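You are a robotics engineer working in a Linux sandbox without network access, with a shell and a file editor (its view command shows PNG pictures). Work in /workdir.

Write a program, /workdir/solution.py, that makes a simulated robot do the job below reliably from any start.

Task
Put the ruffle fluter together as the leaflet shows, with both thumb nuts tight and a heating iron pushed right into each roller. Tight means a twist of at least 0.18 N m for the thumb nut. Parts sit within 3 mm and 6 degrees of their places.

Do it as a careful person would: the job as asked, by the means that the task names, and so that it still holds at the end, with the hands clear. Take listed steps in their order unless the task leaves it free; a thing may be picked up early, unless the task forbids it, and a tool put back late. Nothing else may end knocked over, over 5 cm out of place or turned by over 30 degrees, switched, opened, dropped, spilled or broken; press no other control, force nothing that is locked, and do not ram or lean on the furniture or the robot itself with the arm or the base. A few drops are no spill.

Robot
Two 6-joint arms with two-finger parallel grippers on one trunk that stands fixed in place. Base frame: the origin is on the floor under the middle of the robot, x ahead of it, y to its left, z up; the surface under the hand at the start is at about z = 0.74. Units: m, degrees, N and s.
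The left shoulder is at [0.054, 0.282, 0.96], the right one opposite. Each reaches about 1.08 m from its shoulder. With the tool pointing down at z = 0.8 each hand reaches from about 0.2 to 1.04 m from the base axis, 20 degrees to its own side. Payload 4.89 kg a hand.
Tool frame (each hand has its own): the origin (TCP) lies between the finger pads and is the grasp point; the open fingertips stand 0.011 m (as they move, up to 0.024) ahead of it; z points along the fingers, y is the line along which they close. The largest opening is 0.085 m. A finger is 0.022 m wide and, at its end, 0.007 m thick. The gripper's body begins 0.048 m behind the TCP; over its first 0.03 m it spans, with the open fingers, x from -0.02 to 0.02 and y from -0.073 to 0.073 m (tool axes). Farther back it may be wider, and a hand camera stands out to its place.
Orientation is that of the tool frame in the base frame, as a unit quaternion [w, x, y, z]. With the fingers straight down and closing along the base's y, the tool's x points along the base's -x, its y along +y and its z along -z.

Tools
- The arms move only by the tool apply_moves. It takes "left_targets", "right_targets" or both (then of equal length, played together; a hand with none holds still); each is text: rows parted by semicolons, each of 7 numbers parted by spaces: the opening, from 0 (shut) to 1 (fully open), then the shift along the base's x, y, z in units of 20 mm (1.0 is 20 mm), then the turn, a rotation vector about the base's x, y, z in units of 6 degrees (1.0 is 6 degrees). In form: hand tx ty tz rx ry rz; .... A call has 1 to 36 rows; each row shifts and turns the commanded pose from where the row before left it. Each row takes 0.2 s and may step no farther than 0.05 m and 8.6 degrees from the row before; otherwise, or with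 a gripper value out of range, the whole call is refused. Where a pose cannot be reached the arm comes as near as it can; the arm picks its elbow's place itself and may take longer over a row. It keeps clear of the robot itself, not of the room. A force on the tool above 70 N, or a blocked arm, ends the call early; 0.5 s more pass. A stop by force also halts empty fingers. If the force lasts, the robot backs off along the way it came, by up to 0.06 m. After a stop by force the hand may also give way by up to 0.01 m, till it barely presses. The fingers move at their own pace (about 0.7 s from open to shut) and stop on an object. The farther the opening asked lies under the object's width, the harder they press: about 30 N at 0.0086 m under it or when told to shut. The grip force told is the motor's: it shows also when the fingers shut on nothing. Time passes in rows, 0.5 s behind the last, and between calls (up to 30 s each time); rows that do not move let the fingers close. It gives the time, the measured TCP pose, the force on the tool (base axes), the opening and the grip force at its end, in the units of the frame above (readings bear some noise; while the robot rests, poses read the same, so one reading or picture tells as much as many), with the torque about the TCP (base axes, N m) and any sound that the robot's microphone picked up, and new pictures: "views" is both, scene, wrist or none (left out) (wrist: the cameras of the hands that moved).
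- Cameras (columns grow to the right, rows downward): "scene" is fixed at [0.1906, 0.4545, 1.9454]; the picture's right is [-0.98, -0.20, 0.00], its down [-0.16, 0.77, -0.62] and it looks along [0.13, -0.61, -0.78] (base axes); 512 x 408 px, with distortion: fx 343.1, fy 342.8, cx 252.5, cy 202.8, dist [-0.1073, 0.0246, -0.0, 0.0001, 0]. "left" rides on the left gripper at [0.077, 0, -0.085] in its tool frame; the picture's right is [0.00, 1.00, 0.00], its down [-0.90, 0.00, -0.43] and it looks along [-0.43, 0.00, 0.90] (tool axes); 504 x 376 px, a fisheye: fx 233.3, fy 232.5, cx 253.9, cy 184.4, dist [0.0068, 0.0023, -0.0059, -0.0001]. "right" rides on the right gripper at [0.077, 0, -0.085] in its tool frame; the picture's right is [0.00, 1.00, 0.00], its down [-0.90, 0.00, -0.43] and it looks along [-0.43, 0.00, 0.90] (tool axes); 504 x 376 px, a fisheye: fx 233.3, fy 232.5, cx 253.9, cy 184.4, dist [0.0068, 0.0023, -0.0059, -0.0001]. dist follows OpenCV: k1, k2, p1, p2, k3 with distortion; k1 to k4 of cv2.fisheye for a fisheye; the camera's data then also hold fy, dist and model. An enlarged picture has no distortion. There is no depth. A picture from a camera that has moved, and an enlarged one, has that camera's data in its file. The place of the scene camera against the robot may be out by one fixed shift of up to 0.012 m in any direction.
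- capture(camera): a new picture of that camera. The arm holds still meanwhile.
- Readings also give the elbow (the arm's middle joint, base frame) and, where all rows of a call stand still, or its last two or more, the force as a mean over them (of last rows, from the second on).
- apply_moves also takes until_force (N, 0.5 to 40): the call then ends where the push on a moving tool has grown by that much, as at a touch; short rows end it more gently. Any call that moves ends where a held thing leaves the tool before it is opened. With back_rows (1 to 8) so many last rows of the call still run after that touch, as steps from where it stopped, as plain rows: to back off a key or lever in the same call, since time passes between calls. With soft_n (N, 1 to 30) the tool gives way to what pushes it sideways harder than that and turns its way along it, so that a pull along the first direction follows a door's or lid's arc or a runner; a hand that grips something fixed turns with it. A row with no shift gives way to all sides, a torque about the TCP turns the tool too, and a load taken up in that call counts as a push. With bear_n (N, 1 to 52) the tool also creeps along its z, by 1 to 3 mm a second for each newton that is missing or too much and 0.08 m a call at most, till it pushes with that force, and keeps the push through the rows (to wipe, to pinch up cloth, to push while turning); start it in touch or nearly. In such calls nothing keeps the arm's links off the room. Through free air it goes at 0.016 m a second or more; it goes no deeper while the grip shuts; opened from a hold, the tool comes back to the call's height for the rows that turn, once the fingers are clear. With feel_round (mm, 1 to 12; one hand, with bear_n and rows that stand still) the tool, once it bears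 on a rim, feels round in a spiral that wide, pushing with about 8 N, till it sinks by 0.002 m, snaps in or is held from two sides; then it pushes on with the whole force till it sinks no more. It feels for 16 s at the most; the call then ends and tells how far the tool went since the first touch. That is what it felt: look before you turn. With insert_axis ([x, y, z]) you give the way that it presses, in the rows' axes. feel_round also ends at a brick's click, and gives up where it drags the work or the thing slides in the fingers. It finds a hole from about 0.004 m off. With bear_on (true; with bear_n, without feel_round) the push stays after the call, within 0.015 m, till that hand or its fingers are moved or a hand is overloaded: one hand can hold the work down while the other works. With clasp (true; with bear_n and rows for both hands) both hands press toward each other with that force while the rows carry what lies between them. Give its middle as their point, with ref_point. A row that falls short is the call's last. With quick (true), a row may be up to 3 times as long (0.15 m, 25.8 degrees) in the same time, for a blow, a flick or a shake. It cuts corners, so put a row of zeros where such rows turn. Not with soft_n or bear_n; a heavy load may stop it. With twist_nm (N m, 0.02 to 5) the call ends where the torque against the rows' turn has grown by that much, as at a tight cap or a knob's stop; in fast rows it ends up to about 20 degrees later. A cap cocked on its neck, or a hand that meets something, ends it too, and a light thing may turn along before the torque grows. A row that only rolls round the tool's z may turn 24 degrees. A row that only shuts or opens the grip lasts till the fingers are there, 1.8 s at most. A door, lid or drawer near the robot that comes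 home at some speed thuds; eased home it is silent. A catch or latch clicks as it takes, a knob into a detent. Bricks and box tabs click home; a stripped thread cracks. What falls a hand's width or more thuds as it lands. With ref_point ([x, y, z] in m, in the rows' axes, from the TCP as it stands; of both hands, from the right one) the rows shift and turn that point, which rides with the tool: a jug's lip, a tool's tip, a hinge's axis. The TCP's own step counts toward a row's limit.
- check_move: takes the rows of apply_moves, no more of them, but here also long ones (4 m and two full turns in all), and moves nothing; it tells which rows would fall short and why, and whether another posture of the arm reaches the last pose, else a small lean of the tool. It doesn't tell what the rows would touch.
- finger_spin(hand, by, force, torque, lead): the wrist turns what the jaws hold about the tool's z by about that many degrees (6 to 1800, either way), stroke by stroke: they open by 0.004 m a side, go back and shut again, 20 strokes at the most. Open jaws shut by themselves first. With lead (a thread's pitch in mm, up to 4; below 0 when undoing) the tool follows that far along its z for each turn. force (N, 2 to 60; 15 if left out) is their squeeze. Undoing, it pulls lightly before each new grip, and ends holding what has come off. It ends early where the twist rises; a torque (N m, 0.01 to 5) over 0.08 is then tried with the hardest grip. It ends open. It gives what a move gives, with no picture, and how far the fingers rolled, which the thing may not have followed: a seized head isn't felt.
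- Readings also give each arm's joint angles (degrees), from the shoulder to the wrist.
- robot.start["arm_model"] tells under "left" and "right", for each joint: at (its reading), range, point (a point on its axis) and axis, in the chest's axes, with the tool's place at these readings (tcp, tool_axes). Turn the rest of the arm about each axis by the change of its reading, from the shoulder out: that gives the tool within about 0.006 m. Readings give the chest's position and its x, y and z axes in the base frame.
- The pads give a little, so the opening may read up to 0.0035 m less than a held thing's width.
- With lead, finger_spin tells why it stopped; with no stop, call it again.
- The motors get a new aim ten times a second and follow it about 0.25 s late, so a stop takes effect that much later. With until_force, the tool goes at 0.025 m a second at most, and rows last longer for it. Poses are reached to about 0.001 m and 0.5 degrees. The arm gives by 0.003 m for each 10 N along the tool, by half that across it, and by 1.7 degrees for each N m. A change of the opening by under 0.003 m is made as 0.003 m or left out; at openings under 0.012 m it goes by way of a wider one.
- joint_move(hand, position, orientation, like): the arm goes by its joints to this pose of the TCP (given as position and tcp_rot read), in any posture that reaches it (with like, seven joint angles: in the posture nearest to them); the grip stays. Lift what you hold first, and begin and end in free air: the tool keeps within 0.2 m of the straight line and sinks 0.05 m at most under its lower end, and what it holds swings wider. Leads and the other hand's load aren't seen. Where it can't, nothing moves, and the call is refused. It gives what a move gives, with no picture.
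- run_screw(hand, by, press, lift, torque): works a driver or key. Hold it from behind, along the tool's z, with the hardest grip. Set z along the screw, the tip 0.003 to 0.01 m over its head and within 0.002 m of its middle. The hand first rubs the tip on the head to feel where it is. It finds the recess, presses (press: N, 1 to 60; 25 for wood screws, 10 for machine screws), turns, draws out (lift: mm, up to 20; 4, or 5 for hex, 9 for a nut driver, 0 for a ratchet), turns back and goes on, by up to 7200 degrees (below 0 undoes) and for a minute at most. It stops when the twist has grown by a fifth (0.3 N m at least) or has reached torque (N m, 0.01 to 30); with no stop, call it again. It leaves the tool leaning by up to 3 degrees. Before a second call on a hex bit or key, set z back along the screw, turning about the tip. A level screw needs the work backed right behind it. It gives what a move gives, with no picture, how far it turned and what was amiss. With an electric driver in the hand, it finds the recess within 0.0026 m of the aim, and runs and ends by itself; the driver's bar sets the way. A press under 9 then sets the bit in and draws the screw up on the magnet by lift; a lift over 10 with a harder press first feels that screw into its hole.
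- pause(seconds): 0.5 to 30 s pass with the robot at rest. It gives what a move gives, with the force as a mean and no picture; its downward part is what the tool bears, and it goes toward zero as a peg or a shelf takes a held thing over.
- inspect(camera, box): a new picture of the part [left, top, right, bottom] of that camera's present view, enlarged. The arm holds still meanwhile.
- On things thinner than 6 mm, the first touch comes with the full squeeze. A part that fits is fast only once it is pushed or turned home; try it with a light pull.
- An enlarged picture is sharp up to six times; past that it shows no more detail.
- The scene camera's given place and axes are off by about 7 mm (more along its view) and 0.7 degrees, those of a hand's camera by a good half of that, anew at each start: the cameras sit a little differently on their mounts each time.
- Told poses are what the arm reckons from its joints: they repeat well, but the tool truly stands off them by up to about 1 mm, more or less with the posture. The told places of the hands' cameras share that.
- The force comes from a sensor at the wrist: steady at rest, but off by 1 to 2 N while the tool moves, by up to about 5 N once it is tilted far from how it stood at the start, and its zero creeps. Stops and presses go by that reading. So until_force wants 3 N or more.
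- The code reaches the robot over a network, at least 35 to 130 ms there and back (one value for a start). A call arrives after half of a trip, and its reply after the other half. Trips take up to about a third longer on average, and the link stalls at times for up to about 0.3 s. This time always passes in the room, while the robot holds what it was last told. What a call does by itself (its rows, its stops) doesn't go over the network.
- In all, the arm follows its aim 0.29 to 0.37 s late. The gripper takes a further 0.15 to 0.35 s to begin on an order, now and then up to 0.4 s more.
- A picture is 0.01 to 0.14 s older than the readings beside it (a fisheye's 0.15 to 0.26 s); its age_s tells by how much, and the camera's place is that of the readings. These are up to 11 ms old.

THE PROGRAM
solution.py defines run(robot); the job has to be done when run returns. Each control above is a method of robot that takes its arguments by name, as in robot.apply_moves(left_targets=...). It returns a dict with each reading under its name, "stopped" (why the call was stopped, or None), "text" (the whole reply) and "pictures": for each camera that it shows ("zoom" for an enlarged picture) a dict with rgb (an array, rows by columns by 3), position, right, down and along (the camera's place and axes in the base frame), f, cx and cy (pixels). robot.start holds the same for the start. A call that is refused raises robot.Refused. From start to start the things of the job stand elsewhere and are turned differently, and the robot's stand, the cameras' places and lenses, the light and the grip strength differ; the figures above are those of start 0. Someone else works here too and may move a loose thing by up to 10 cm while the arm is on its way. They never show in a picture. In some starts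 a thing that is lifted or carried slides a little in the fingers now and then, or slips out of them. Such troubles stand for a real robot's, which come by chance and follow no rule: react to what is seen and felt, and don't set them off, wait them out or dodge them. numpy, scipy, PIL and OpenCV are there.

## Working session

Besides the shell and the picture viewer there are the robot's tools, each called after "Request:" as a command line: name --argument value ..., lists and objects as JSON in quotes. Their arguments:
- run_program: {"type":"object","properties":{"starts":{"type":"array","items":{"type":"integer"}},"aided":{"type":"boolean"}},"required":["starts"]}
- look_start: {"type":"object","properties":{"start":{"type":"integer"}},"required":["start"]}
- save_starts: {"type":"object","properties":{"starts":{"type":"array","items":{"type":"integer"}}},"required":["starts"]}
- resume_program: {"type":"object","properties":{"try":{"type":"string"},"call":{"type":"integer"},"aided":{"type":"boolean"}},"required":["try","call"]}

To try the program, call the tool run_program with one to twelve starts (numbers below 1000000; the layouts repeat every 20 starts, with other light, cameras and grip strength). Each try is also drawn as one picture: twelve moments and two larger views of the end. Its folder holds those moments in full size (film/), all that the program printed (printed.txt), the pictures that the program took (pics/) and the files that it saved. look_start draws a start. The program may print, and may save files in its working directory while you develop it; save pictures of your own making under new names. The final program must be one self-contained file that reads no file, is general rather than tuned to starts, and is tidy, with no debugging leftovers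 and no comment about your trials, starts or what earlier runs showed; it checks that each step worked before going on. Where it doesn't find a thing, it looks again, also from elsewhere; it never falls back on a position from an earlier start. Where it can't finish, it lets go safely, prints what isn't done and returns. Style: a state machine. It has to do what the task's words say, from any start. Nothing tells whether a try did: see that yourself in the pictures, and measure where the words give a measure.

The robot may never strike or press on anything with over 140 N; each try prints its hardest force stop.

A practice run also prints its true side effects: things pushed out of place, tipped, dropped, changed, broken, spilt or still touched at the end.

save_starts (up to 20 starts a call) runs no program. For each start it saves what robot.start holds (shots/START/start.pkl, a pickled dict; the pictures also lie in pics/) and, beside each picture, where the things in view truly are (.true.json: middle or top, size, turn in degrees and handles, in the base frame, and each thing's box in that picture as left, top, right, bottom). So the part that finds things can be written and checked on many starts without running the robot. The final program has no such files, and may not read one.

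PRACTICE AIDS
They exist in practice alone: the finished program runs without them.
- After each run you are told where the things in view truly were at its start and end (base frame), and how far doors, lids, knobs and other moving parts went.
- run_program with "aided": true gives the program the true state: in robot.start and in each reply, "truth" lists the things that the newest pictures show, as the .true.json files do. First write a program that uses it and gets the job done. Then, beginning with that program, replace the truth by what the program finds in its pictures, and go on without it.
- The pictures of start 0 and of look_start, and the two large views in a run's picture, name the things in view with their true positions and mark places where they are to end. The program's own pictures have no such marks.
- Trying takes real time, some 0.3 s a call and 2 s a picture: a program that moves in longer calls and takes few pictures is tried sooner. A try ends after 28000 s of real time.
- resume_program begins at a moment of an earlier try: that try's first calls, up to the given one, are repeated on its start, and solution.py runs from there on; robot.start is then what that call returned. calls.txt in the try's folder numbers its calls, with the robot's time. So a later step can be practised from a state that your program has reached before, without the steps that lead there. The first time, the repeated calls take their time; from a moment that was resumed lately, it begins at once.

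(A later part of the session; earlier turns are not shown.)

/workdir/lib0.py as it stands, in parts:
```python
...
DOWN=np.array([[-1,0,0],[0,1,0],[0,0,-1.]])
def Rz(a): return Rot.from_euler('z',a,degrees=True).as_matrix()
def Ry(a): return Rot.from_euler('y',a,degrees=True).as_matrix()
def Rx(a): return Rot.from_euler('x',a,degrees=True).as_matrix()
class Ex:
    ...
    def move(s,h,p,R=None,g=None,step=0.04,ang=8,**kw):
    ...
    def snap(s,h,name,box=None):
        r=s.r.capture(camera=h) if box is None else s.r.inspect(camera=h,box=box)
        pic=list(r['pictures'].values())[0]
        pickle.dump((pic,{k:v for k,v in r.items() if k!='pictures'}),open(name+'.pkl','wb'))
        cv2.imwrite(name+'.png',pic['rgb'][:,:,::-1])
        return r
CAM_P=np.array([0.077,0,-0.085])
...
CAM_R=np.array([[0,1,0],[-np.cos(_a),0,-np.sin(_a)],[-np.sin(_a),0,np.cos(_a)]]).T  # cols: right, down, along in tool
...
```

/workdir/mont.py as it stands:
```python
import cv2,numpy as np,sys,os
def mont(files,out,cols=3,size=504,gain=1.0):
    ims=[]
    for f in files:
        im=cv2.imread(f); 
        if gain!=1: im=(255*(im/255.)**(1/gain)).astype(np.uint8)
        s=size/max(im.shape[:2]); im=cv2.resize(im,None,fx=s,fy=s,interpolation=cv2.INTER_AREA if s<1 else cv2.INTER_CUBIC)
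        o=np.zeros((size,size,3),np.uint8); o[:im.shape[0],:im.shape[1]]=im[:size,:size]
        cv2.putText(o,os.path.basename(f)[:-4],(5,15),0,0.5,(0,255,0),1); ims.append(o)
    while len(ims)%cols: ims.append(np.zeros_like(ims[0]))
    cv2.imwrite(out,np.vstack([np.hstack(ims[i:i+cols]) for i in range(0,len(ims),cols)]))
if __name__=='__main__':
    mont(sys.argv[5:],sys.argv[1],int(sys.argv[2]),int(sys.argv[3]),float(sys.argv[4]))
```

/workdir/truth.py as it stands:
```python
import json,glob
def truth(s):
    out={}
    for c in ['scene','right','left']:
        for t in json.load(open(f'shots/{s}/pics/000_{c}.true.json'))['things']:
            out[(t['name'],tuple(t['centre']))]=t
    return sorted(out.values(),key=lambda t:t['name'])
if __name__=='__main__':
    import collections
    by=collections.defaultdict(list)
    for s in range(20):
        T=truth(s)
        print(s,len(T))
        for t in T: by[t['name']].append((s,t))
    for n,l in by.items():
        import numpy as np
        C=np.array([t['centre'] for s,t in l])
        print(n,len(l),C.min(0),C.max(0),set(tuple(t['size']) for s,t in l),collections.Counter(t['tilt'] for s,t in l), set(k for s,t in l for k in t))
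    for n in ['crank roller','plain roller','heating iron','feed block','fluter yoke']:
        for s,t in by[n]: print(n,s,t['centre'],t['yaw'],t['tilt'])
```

Request:
run_program --starts '[0]' --aided true

```text
start 0: the program ran to its end; ended at 214 s after 161 calls; force stops 0; side effects: none; picture: runs/007_start0/film.png
truly, at the start (base frame, m): half bearing middle [0.43, 0.173, 0.748], turned 23.0 degrees; half bearing middle [0.412, 0.109, 0.748], turned -59.0 degrees; double bearing middle [0.665, 0.275, 0.755], turned -117.0 degrees; rubber buffer middle [0.517, -0.163, 0.747], turned -135.0 degrees; half bearing middle [0.796, 0.023, 0.748], turned 28.0 degrees; half bearing middle [0.491, 0.123, 0.748], turned -82.0 degrees; double bearing middle [0.58, 0.199, 0.755], turned 52.0 degrees; rubber buffer middle [0.571, 0.104, 0.747], turned 99.0 degrees; crank roller middle [0.464, -0.265, 0.755], turned 154.0 degrees; plain roller middle [0.686, -0.317, 0.784], turned -95.0 degrees; heating iron middle [0.74, -0.307, 0.774], turned -95.0 degrees; heating iron middle [0.785, -0.311, 0.774], turned -95.0 degrees; fluter yoke middle [0.67, 0.086, 0.753], turned -121.0 degrees; feed block middle [0.469, 0.003, 0.767], turned 94.0 degrees; thumb nut middle [0.732, -0.039, 0.748], turned -93.0 degrees; thumb nut middle [0.591, -0.176, 0.748], turned 46.0 degrees
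truly, at the end (base frame, m): half bearing middle [0.43, 0.173, 0.748], turned 23.0 degrees; half bearing middle [0.412, 0.109, 0.748], turned -59.0 degrees; double bearing middle [0.665, 0.275, 0.755], turned -117.0 degrees; rubber buffer middle [0.517, -0.163, 0.747], turned -135.0 degrees; half bearing middle [0.796, 0.023, 0.748], turned 28.0 degrees; half bearing middle [0.491, 0.123, 0.748], turned -82.0 degrees; double bearing middle [0.58, 0.199, 0.755], turned 52.0 degrees; rubber buffer middle [0.571, 0.104, 0.747], turned 99.0 degrees; crank roller middle [0.464, -0.265, 0.755], turned 154.0 degrees; plain roller middle [0.686, -0.317, 0.784], turned -95.0 degrees; heating iron middle [0.74, -0.307, 0.774], turned -95.0 degrees; heating iron middle [0.785, -0.311, 0.774], turned -95.0 degrees; fluter yoke middle [0.67, 0.086, 0.753], turned -121.0 degrees; feed block middle [0.469, 0.003, 0.767], turned 94.0 degrees; thumb nut middle [0.732, -0.039, 0.748], turned -93.0 degrees; thumb nut middle [0.591, -0.176, 0.748], turned 46.0 degrees
 -0.3199  0.97  ] [0.6967, -0.3271, 0.9683] None [-5.2, 36.2, 0.0, 64.5, 75.9, 86.0, -10.2]
right -> [ 0.7188 -0.3199  0.8741] [0.6969, -0.327, 0.8728] None [-5.3, 40.2, 0.0, 72.4, 87.7, 86.0, -10.3]
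right -> [ 0.7188 -0.3199  0.97  ] [0.6964, -0.327, 0.9693] None [-5.2, 36.1, 0.0, 64.7, 76.1, 86.0, -10.3]
right -> [ 0.5806 -0.3078  0.97  ] [0.5579, -0.3158, 0.9688] None [-5.6, -1.8, 0.0, 136.7, 170.4, 85.7, -10.5]
right -> [ 0.5806 -0.3078  0.8816] [0.5585, -0.3154, 0.8803] None [-5.5, 13.2, 0.0, 141.4, 189.9, 85.7, -10.5]
right -> [ 0.5806 -0.3078  0.97  ] [0.5579, -0.3158, 0.9684] None [-5.6, -1.8, 0.0, 136.7, 170.2, 85.7, -10.5]
right -> [ 0.6768 -0.4224  0.97  ] [0.6546, -0.4291, 0.9686] None [-26.6, 20.7, 0.0, 93.5, 95.3, 59.1, -128.6]
right -> [ 0.6768 -0.4224  0.8816] [0.6542, -0.4294, 0.8799] None [-26.7, 26.7, 0.0, 99.4, 107.3, 59.1, -128.6]
right -> [ 0.6768 -0.4224  0.97  ] [0.6538, -0.4293, 0.9683] None [-26.6, 20.5, 0.0, 93.6, 95.5, 59.2, -128.4]
right -> [ 0.6867 -0.3094  0.97  ] [0.6643, -0.3162, 0.9683] None [0.7, 22.0, 0.0, 88.8, 106.1, 99.0, -93.7]
right -> [ 0.6867 -0.3094  0.8796] [0.6644, -0.3164, 0.8787] None [0.7, 27.5, 0.0, 95.3, 118.0, 98.9, -93.8]
right -> [ 0.6867 -0.3094  0.97  ] [0.6637, -0.3164, 0.9684] None [0.7, 21.9, 0.0, 89.0, 106.1, 98.9, -93.8]
right -> [ 0.7948 -0.3119  0.97  ] [0.772, -0.3186, 0.9693] None [-4.1, 49.4, 0.0, 41.6, 65.9, 85.7, -9.2]
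right -> [ 0.7948 -0.3119  0.8641] [0.7719, -0.3187, 0.863] None [-4.1, 52.1, 0.0, 52.3, 79.2, 85.7, -9.3]
right -> [ 0.7948 -0.3119  0.97  ] [0.7723, -0.319, 0.9688] None [-4.1, 49.3, 0.0, 41.7, 66.1, 85.7, -9.2]
right -> [ 0.6566 -0.2998  0.97  ] [0.6332, -0.3071, 0.9691] None [-3.4, 8.4, 0.0, 125.7, 169.5, 87.0, -8.8]
right -> [ 0.6566 -0.2998  0.8716] [0.6339, -0.307, 0.8703] None [-3.4, 21.9, 0.0, 129.8, 187.1, 87.0, -8.8]
right -> [ 0.6566 -0.2998  0.97  ] [0.6335, -0.307, 0.9687] None [-3.4, 8.5, 0.0, 125.6, 169.4, 87.0, -8.8]
right -> [ 0.7528 -0.4144  0.97  ] [0.7291, -0.4201, 0.9686] None [-23.1, 29.7, 0.0, 80.6, 93.7, 58.0, -124.4]
right -> [ 0.7528 -0.4144  0.8716] [0.7299, -0.4215, 0.8698] None [-23.2, 35.7, 0.0, 86.6, 105.7, 58.0, -124.5]
right -> [ 0.7528 -0.4144  0.97  ] [0.7293, -0.4209, 0.969] None [-23.1, 29.7, 0.0, 80.5, 93.7, 58.1, -124.3]
right -> [ 0.7627 -0.3014  0.97  ] [0.7393, -0.3082, 0.9681] None [1.2, 32.0, 0.0, 73.5, 100.5, 98.8, -93.1]
right -> [ 0.7627 -0.3014  0.8696] [0.7396, -0.3081, 0.8682] None [1.2, 37.2, 0.0, 80.6, 112.7, 98.7, -93.1]
```

```bash
cd /workdir; D=runs/007_start0; python3 mont.py v/m.png 4 400 1.3 $D/halfup*.png $D/halfdn*.png $D/dbl*.png $D/buf*.png;  python3 mont.py v/m2.png 4 400 1.3 $D/feed*.png $D/yoke*.png $D/nut*.png; python3 mont.py v/m3.png 4 480 1.3 $D/crank*.png $D/plain*.png $D/iron*.png
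```

```text
(no output)
```

View /workdir/v/m.png

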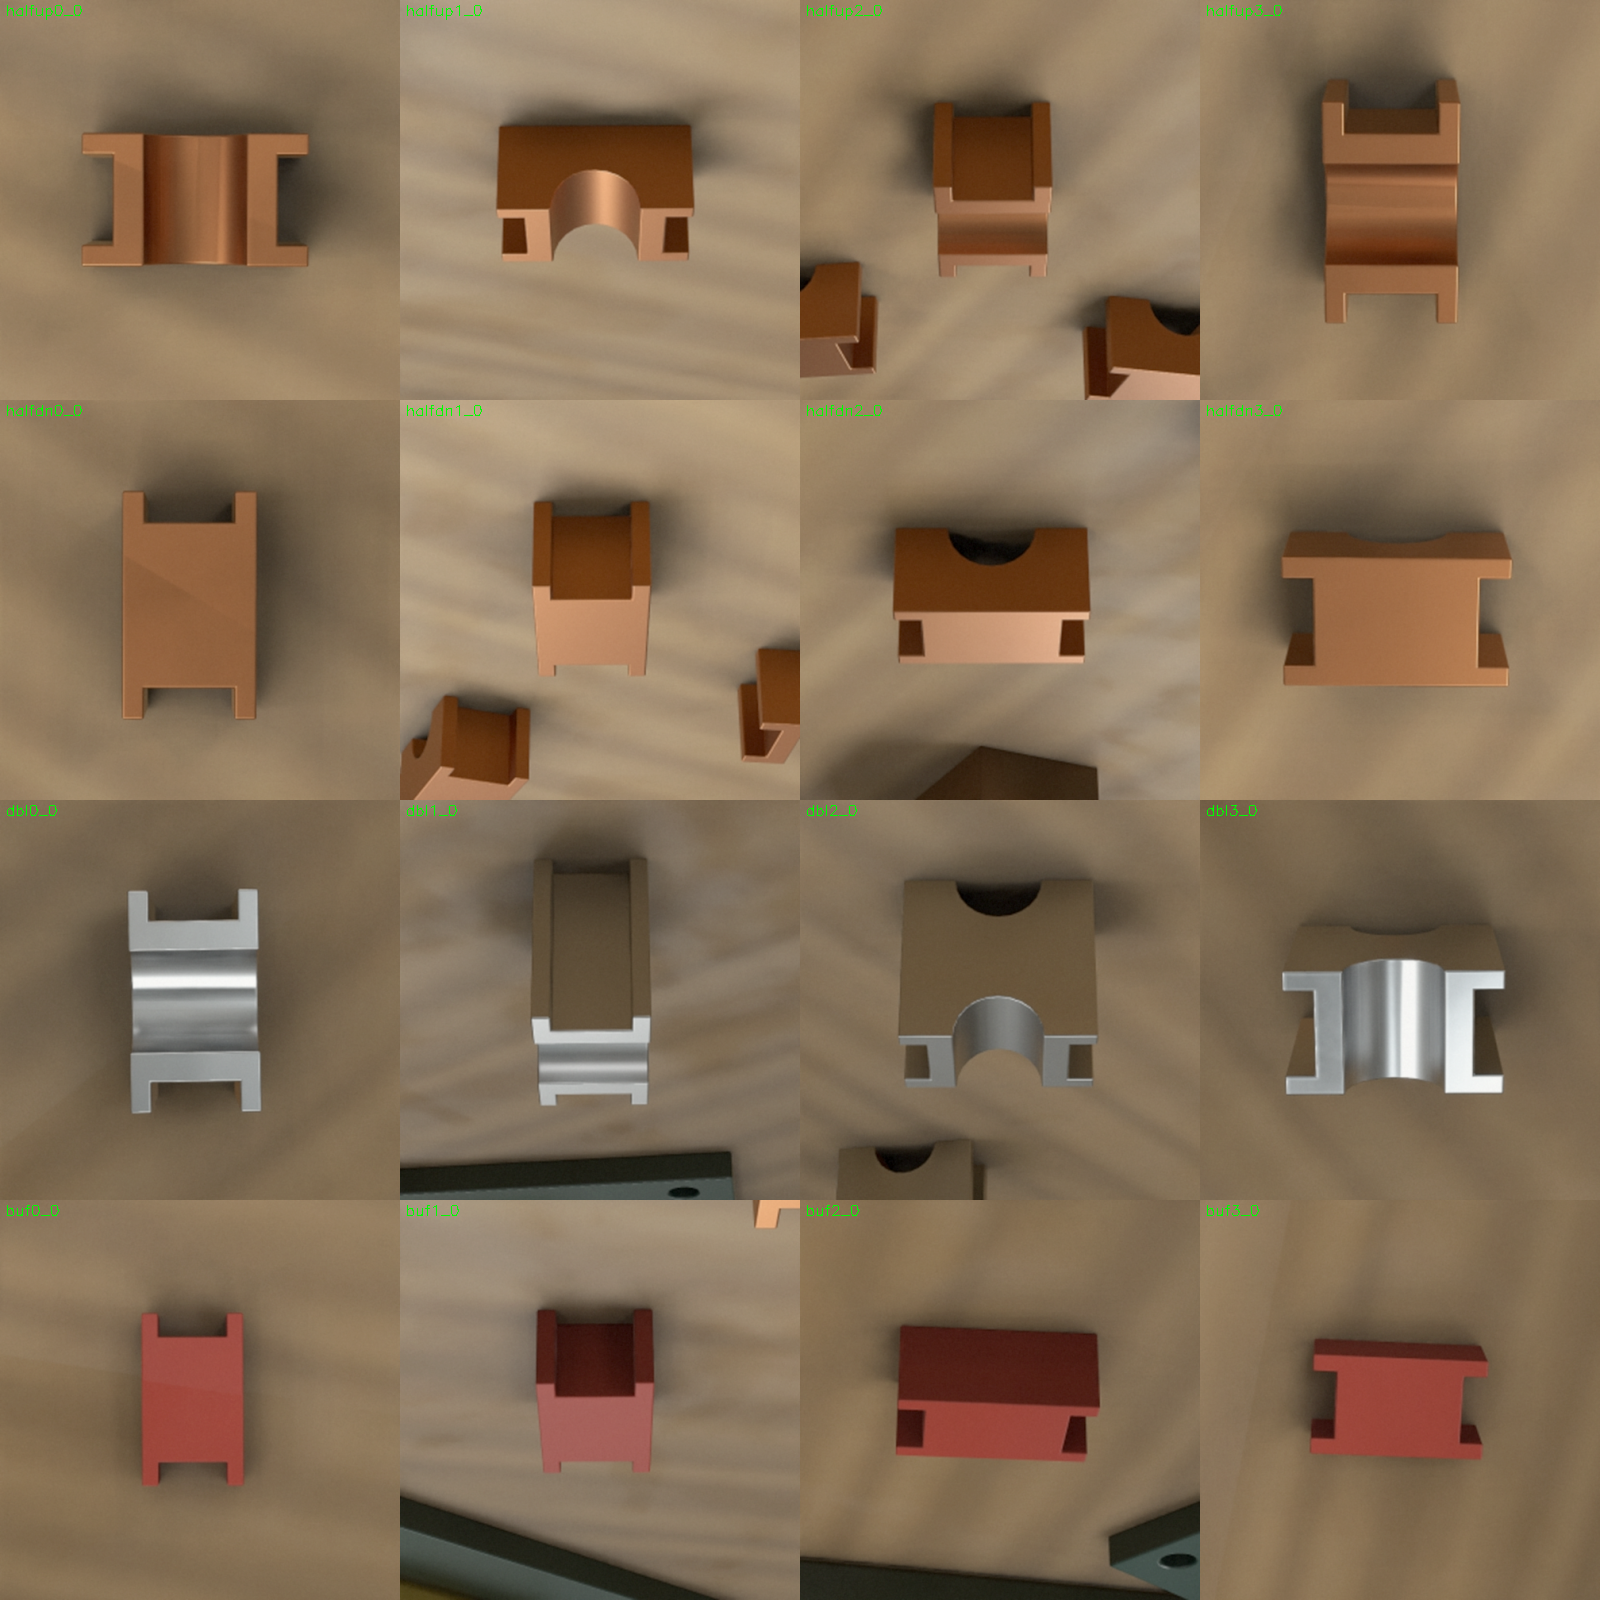

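View /workdir/v/m2.png

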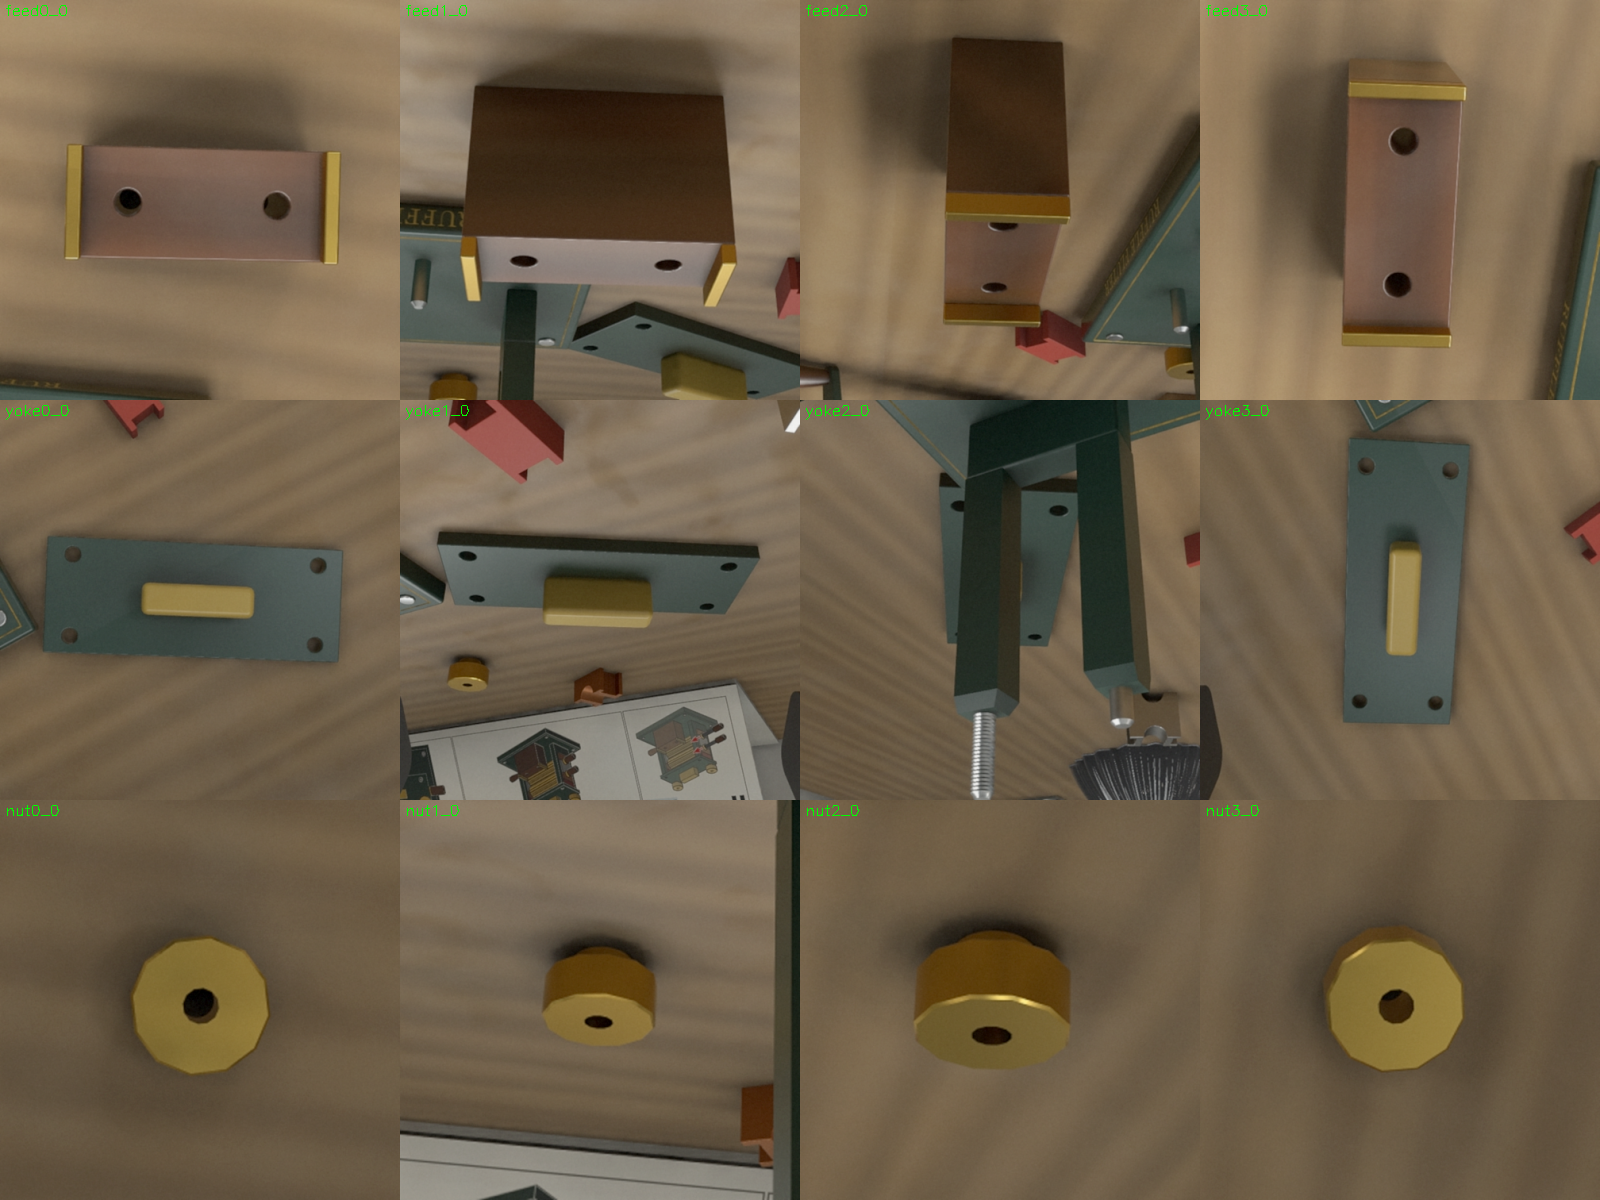

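View /workdir/v/m3.png

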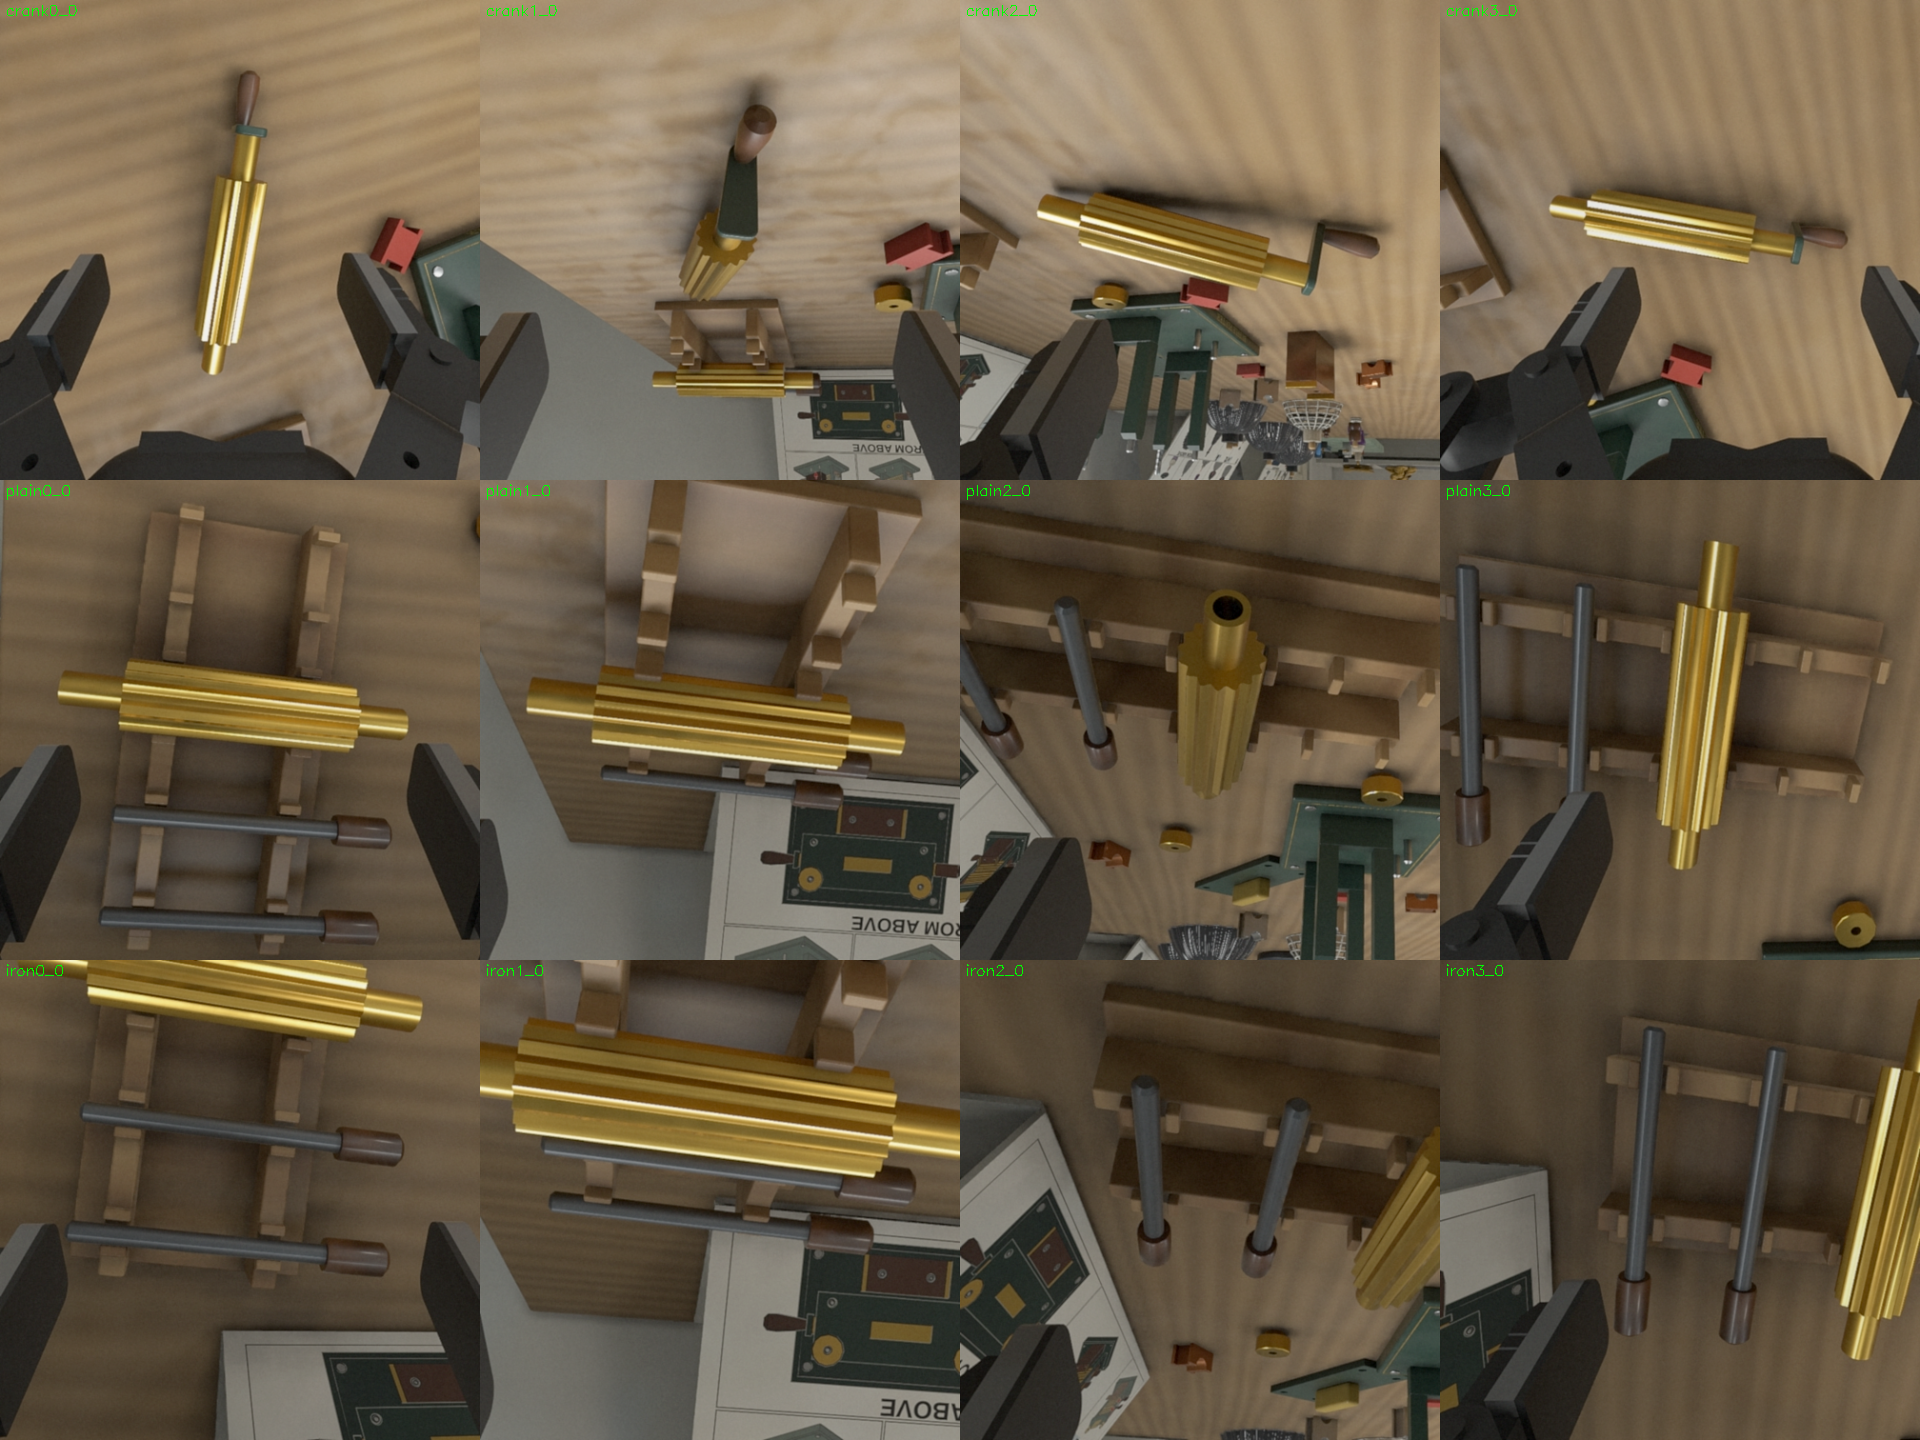

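```bash
cd /workdir
cat > tri.py <<'E'
import pickle,numpy as np
from scipy.optimize import least_squares
from scipy.spatial.transform import Rotation as Rot
P={ # view: {name:(u,v)} in 400px montage cell
0:{'sFR':(86,121),'sFL':(285,120),'pR':(157,133),'pL':(214,133),'fR':(64,161),'fL':(294,160),'tR':(54,241),'tL':(302,240)},
1:{'sFR':(74,95),'sFL':(293,93),'pR':(152,118),'pL':(214,117),'fR':(59,218),'fL':(298,216),'tR':(63,299),'tL':(297,297)},
2:{'sFR':(53,79),'sFL':(305,77),'pR':(146,114),'pL':(214,113),'fR':(66,272),'fL':(291,269),'tR':(79,322)},
3:{'sFL':(205,33),'sFR':(65,170),'sBL':(299,126),'fL':(243,215),'tL':(297,273),'fR':(94,307),'tR':(143,348),'pL':(158,118),'pR':(117,153)},
4:{'sFL':(96,70),'sBL':(255,70),'sFR':(130,212),'fL':(156,243),'tL':(240,269),'tR':(226,344),'fR':(171,326)},
5:{'sFL':(112,84),'sBL':(249,84),'sFR':(129,267),'sBR':(244,268),'fL':(158,161),'tL':(243,171),'fR':(168,349),'tR':(235,366),'pL':(134,168),'pR':(138,217)},
6:{'sBL':(163,68),'sFL':(78,159),'sFR':(221,264),'sBR':(307,203),'tL':(150,206),'fL':(103,233),'tR':(313,326),'fR':(258,335)},
11:{'sBR':(195,38),'sFR':(347,88),'tR':(173,236),'fR':(262,231)},
12:{'sBR':(196,59),'sFR':(323,100),'sBL':(154,248),'sFL':(261,273),'tR':(202,117),'fR':(282,137),'tL':(152,331),'fL':(219,329)},
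13:{'sFR':(339,187),'sBR':(293,78),'sBL':(109,175),'sFL':(174,259),'tR':(312,196),'fR':(335,242),'tL':(101,291)},
}
V={k:pickle.load(open(f'runs/006_start0/base{k:02d}_0.pkl','rb'))[0] for k in P}
names=sorted({n for d in P.values() for n in d})
def res(x):
    out=[]; X=dict(zip(names,x[6:].reshape(-1,3)))
    for k,d in P.items():
        v=V[k]; R=np.array([v['right'],v['down'],v['along']]).T
        c=v['position']+R@x[:3]; R=R@Rot.from_rotvec(x[3:6]).as_matrix()
        for n,uv in d.items():
            p=R.T@(X[n]-c); out+=[v['f']*p[0]/p[2]+v['cx']-uv[0]*1.26,v['f']*p[1]/p[2]+v['cy']-uv[1]*1.26]
    return np.array(out)
r=least_squares(res,np.r_[np.zeros(6),np.tile([.6,-.06,.78],len(names))],loss='soft_l1')
print(r.x[:3]*1e3,np.degrees(r.x[3:6]),np.sqrt(np.mean(r.fun**2)))
X=dict(zip(names,r.x[6:].reshape(-1,3)))
o=(X['fR']+X['fL']+X['tR']+X['tL'])/4; o[2]=0.74; d=X['sFR']-X['sFL']; a=np.arctan2(d[1],d[0]); print(o,np.degrees(a))
for n in names: print(n,np.round(Rot.from_euler('z',-a).apply(X[n]-o)*1e3,1))
E
python3 tri.py
```

```text
[  0.91080046  -0.93331567 -13.2163411 ] [-0.40512563  0.13702494  0.20395204] 1.3519314483721445
[ 0.60088602 -0.06956525  0.74      ] -89.79157287980024
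fL [-60.3 -19.6 118.6]
fR [ 60.2 -19.6 118.7]
pL [-21.2 -46.7  28.5]
pR [ 19.9 -46.8  28.4]
sBL [-75.6  34.1  11.2]
sBR [76.  34.3 11.2]
sFL [-76.1 -59.5  11.6]
sFR [ 75.5 -59.5  11.3]
tL [-60.3  19.6 132.6]
tR [ 60.4  19.6 131.9]
```

```bash
cd /workdir && cat lib0.py > solution.py; cat >> solution.py <<'E'
def run(robot):
    e=Ex(robot)
    # look at the right gripper with the left camera
    e.move('left',[0.55,0.35,1.1])
    X=np.array([0.60,-0.02,1.10])
    e.move('right',X,DOWN)
    R=Rx(-64.5)@Rz(-90)@DOWN
    C=X+[0,0,0.07]
    ray=R@CAM_R[:,2]; print(ray)
    e.move('left',C-ray*0.45-R@CAM_P,R)
    k=0
    for yaw,g in [(0,1),(90,1),(90,0.5),(90,0.22),(90,0),(-90,0.22),(0,0.22)]:
        e.move('right',X,Rz(yaw)@DOWN,g); e.move('right',X,Rz(yaw)@DOWN,g);robot.pause(seconds=1); e.move('right',X,Rz(yaw)@DOWN,g)
        e.zoom('left',C,'g%d'%k,[0.12]); e.zoom('left',X+[0,0,0.02],'gt%d'%k,[0.08]); e.snap('right','own%d'%k); k+=1
E
```

```text
(no output)
```

Request:
run_program --starts '[0]' --aided true

```text
start 0: the program ran to its end; ended at 50 s after 52 calls; force stops 0; side effects: none; picture: runs/008_start0/film.png
truly, at the start (base frame, m): half bearing middle [0.43, 0.173, 0.748], turned 23.0 degrees; half bearing middle [0.412, 0.109, 0.748], turned -59.0 degrees; double bearing middle [0.665, 0.275, 0.755], turned -117.0 degrees; rubber buffer middle [0.517, -0.163, 0.747], turned -135.0 degrees; half bearing middle [0.796, 0.023, 0.748], turned 28.0 degrees; half bearing middle [0.491, 0.123, 0.748], turned -82.0 degrees; double bearing middle [0.58, 0.199, 0.755], turned 52.0 degrees; rubber buffer middle [0.571, 0.104, 0.747], turned 99.0 degrees; crank roller middle [0.464, -0.265, 0.755], turned 154.0 degrees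; plain roller middle [0.686, -0.317, 0.784], turned -95.0 degrees; heating iron middle [0.74, -0.307, 0.774], turned -95.0 degrees; heating iron middle [0.785, -0.311, 0.774], turned -95.0 degrees; fluter yoke middle [0.67, 0.086, 0.753], turned -121.0 degrees; feed block middle [0.469, 0.003, 0.767], turned 94.0 degrees; thumb nut middle [0.732, -0.039, 0.748], turned -93.0 degrees; thumb nut middle [0.591, -0.176, 0.748], turned 46.0 degrees
truly, at the end (base frame, m): half bearing middle [0.43, 0.173, 0.748], turned 23.0 degrees; half bearing middle [0.412, 0.109, 0.748], turned -59.0 degrees; double bearing middle [0.665, 0.275, 0.755], turned -117.0 degrees; rubber buffer middle [0.517, -0.163, 0.747], turned -135.0 degrees; half bearing middle [0.796, 0.023, 0.748], turned 28.0 degrees; half bearing middle [0.491, 0.123, 0.748], turned -82.0 degrees; double bearing middle [0.58, 0.199, 0.755], turned 52.0 degrees; rubber buffer middle [0.571, 0.104, 0.747], turned 99.0 degrees; crank roller middle [0.464, -0.265, 0.755], turned 154.0 degrees; plain roller middle [0.686, -0.317, 0.784], turned -95.0 degrees; heating iron middle [0.74, -0.307, 0.774], turned -95.0 degrees; heating iron middle [0.785, -0.311, 0.774], turned -95.0 degrees; fluter yoke middle [0.67, 0.086, 0.753], turned -121.0 degrees; feed block middle [0.469, 0.003, 0.767], turned 94.0 degrees; thumb nut middle [0.732, -0.039, 0.748], turned -93.0 degrees; thumb nut middle [0.591, -0.176, 0.748], turned 46.0 degrees
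left -> [0.55 0.35 1.1 ] [0.5499, 0.3499, 1.1] None [-7.7, -1.8, 0.0, 98.1, 96.3, 89.8, -7.6]
right -> [ 0.6  -0.02  1.1 ] [0.5997, -0.02, 1.0998] None [25.1, 23.1, 0.0, 68.3, 91.3, 90.1, 25.0]
[ 9.55926664e-17 -1.00000000e+00 -9.00873406e-17]
left -> [0.6    0.3201 1.2029] [0.6007, 0.3202, 1.2037] None [-26.4, 9.5, 0.0, 81.0, 48.0, 36.0, -138.7]
right -> [ 0.6  -0.02  1.1 ] [0.6002, -0.0207, 1.0999] None [25.0, 23.0, 0.0, 68.3, 91.4, 90.0, 24.9]
right -> [ 0.6  -0.02  1.1 ] [0.6002, -0.0206, 1.0999] None [25.0, 23.0, 0.0, 68.3, 91.4, 90.0, 24.9]
right -> [ 0.6  -0.02  1.1 ] [0.6002, -0.0206, 1.0999] None [25.0, 23.0, 0.0, 68.3, 91.4, 90.0, 24.9]
right -> [ 0.6  -0.02  1.1 ] [0.6003, -0.0206, 1.0999] None [24.9, 23.1, 0.0, 68.2, 91.2, 89.9, -65.2]
right -> [ 0.6  -0.02  1.1 ] [0.6003, -0.0206, 1.0999] None [24.9, 23.1, 0.0, 68.2, 91.2, 89.9, -65.1]
right -> [ 0.6  -0.02  1.1 ] [0.6003, -0.0206, 1.0999] None [24.9, 23.1, 0.0, 68.2, 91.2, 89.9, -65.1]
right -> [ 0.6  -0.02  1.1 ] [0.6003, -0.0206, 1.0999] None [24.9, 23.1, 0.0, 68.2, 91.2, 89.9, -65.1]
right -> [ 0.6  -0.02  1.1 ] [0.6003, -0.0206, 1.0999] None [24.9, 23.1, 0.0, 68.2, 91.2, 89.9, -65.1]
right -> [ 0.6  -0.02  1.1 ] [0.6003, -0.0206, 1.0999] None [24.9, 23.1, 0.0, 68.2, 91.2, 89.9, -65.1]
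right -> [ 0.6  -0.02  1.1 ] [0.6003, -0.0206, 1.0999] None [24.9, 23.1, 0.0, 68.2, 91.2, 89.9, -65.1]
right -> [ 0.6  -0.02  1.1 ] [0.6003, -0.0206, 1.0999] None [24.9, 23.1, 0.0, 68.2, 91.2, 89.9, -65.1]
right -> [ 0.6  -0.02  1.1 ] [0.6003, -0.0206, 1.0999] None [24.9, 23.1, 0.0, 68.2, 91.2, 89.9, -65.1]
right -> [ 0.6  -0.02  1.1 ] [0.6003, -0.0206, 1.0999] None [24.9, 23.1, 0.0, 68.2, 91.2, 89.9, -65.1]
right -> [ 0.6  -0.02  1.1 ] [0.6003, -0.0206, 1.0999] None [24.9, 23.1, 0.0, 68.2, 91.2, 89.9, -65.1]
right -> [ 0.6  -0.02  1.1 ] [0.6003, -0.0206, 1.0999] None [24.9, 23.1, 0.0, 68.2, 91.2, 89.9, -65.1]
right -> [ 0.6  -0.02  1.1 ] [0.6003, -0.0206, 1.0999] None [25.0, 23.1, 0.0, 68.1, 91.2, 90.1, 115.0]
right -> [ 0.6  -0.02  1.1 ] [0.6003, -0.0206, 1.1] None [25.0, 23.1, 0.0, 68.2, 91.2, 90.1, 114.9]
right -> [ 0.6  -0.02  1.1 ] [0.6003, -0.0206, 1.1] None [25.0, 23.1, 0.0, 68.2, 91.2, 90.1, 114.9]
right -> [ 0.6  -0.02  1.1 ] [0.6002, -0.0205, 1.1001] None [25.0, 22.9, 0.0, 68.4, 91.5, 90.0, 25.2]
right -> [ 0.6  -0.02  1.1 ] [0.6002, -0.0205, 1.1001] None [25.0, 22.9, 0.0, 68.4, 91.5, 90.0, 25.2]
right -> [ 0.6  -0.02  1.1 ] [0.6002, -0.0205, 1.1001] None [25.0, 22.9, 0.0, 68.4, 91.5, 90.0, 25.2]
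```

```bash
cd /workdir && D=runs/008_start0; python3 mont.py v/m.png 3 504 1.8 $D/g0_0.png $D/g1_0.png $D/g3_0.png $D/g5_0.png $D/gt2_0.png $D/gt3_0.png
```

```text
(no output)
```

View /workdir/v/m.png

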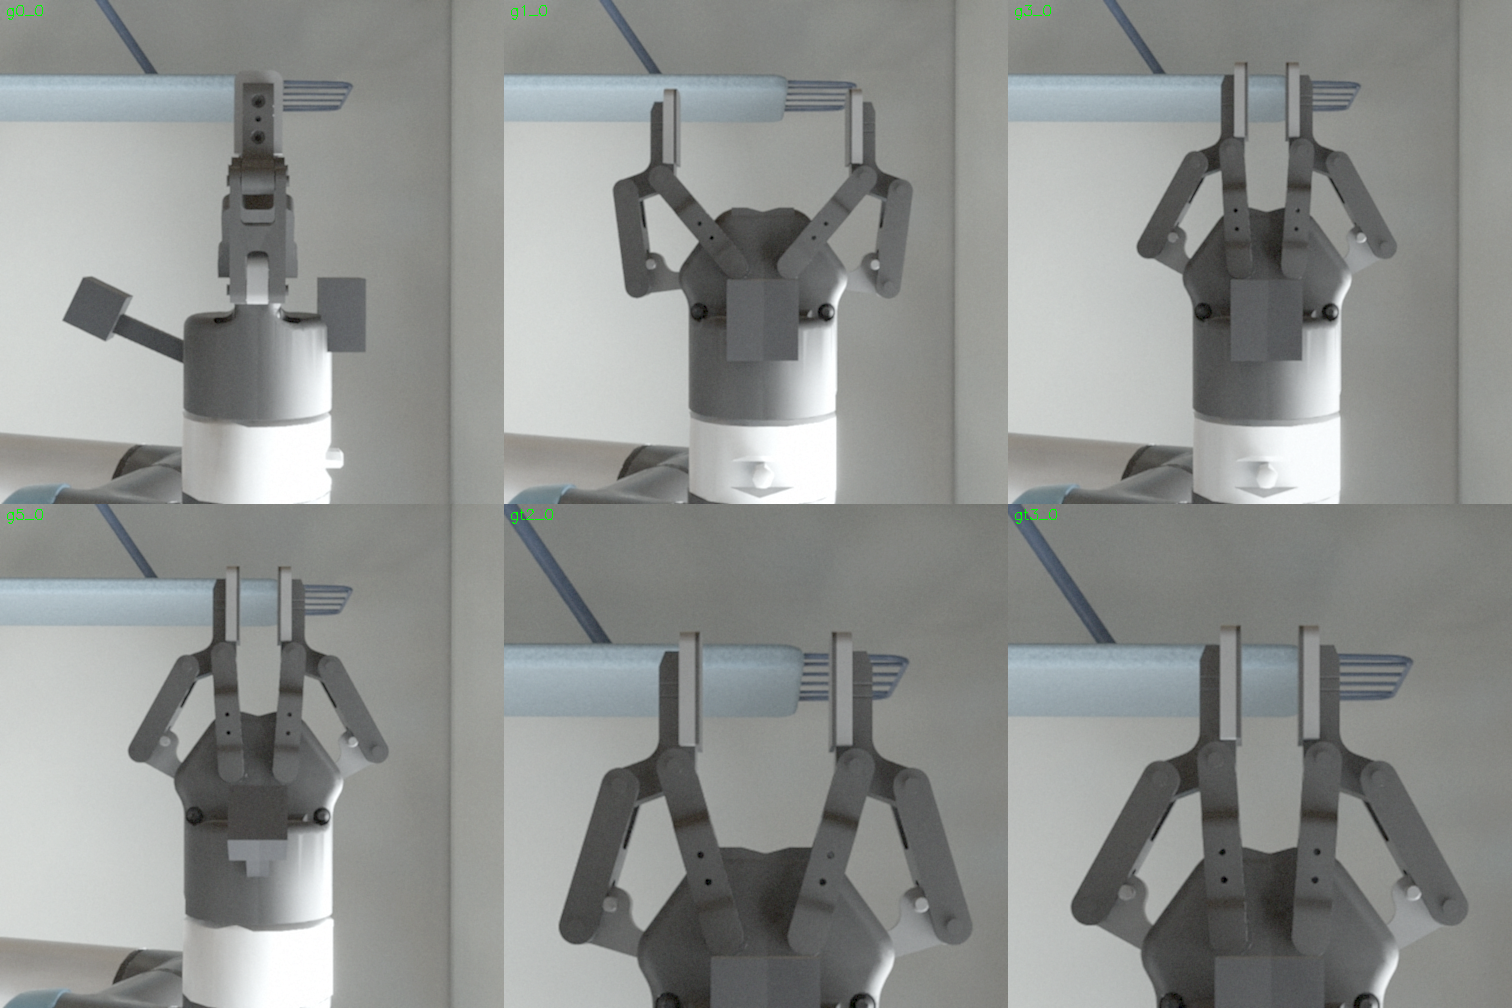

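```bash
cd /workdir
cat lib0.py > solution.py; cat >> solution.py <<'E'
def run(robot):
    e=Ex(robot)
    e.move('left',[0.45,0.5,1.1])
    O=np.array([0.6009,-0.0696,0.74]); F=lambda x,y,z:O+Rz(-89.8)@np.array([x,y,z])/1e3
    k=0
    for h in ['right','left']:
        for yaw,tilt,d,sh in [(0,0,0.27,(0,0,0)),(0,0,0.27,(0,0.1,0)),(0,0,0.27,(0,-0.1,0)),(0,0,0.42,(0,0,0)),(0,0,0.27,(0.1,0,0.02)),(80,0,0.27,(0,0,0)),(-80,0,0.27,(0,0,0)),(0,-35,0.3,(0,0,0))]:
            R=Rz(yaw)@Ry(tilt)@DOWN; X=F(0,-10,55)
            e.move(h,X-R@CAM_R[:,2]*d-R@CAM_P+sh,R); e.zoom(h,X,'cal%02d'%k,[0.105]); k+=1
        if h=='right':
            j=0
            for yaw,tilt,d in [(0,-35,0.23),(90,-35,0.23),(-90,-35,0.23),(0,25,0.19)]:
                R=Rz(yaw)@Ry(tilt)@DOWN
                X=F(58 if yaw>=0 else -58,0,110)
                e.move(h,[*e.p[h][:2],1.0]); e.move(h,[*(X-R@CAM_R[:,2]*d-R@CAM_P)[:2],1.0],R)
                e.look(h,X,R,d,'top%d'%j,[0.04]); e.zoom(h,X-[0,0,0.085],'seat%d'%j,[0.05]); e.zoom(h,F(0,-46,15),'pins%d'%j,[0.05]); j+=1
            e.move(h,[*e.p[h][:2],1.05]); e.move(h,[0.5,-0.45,1.05],DOWN)
E
```

```text
(no output)
```

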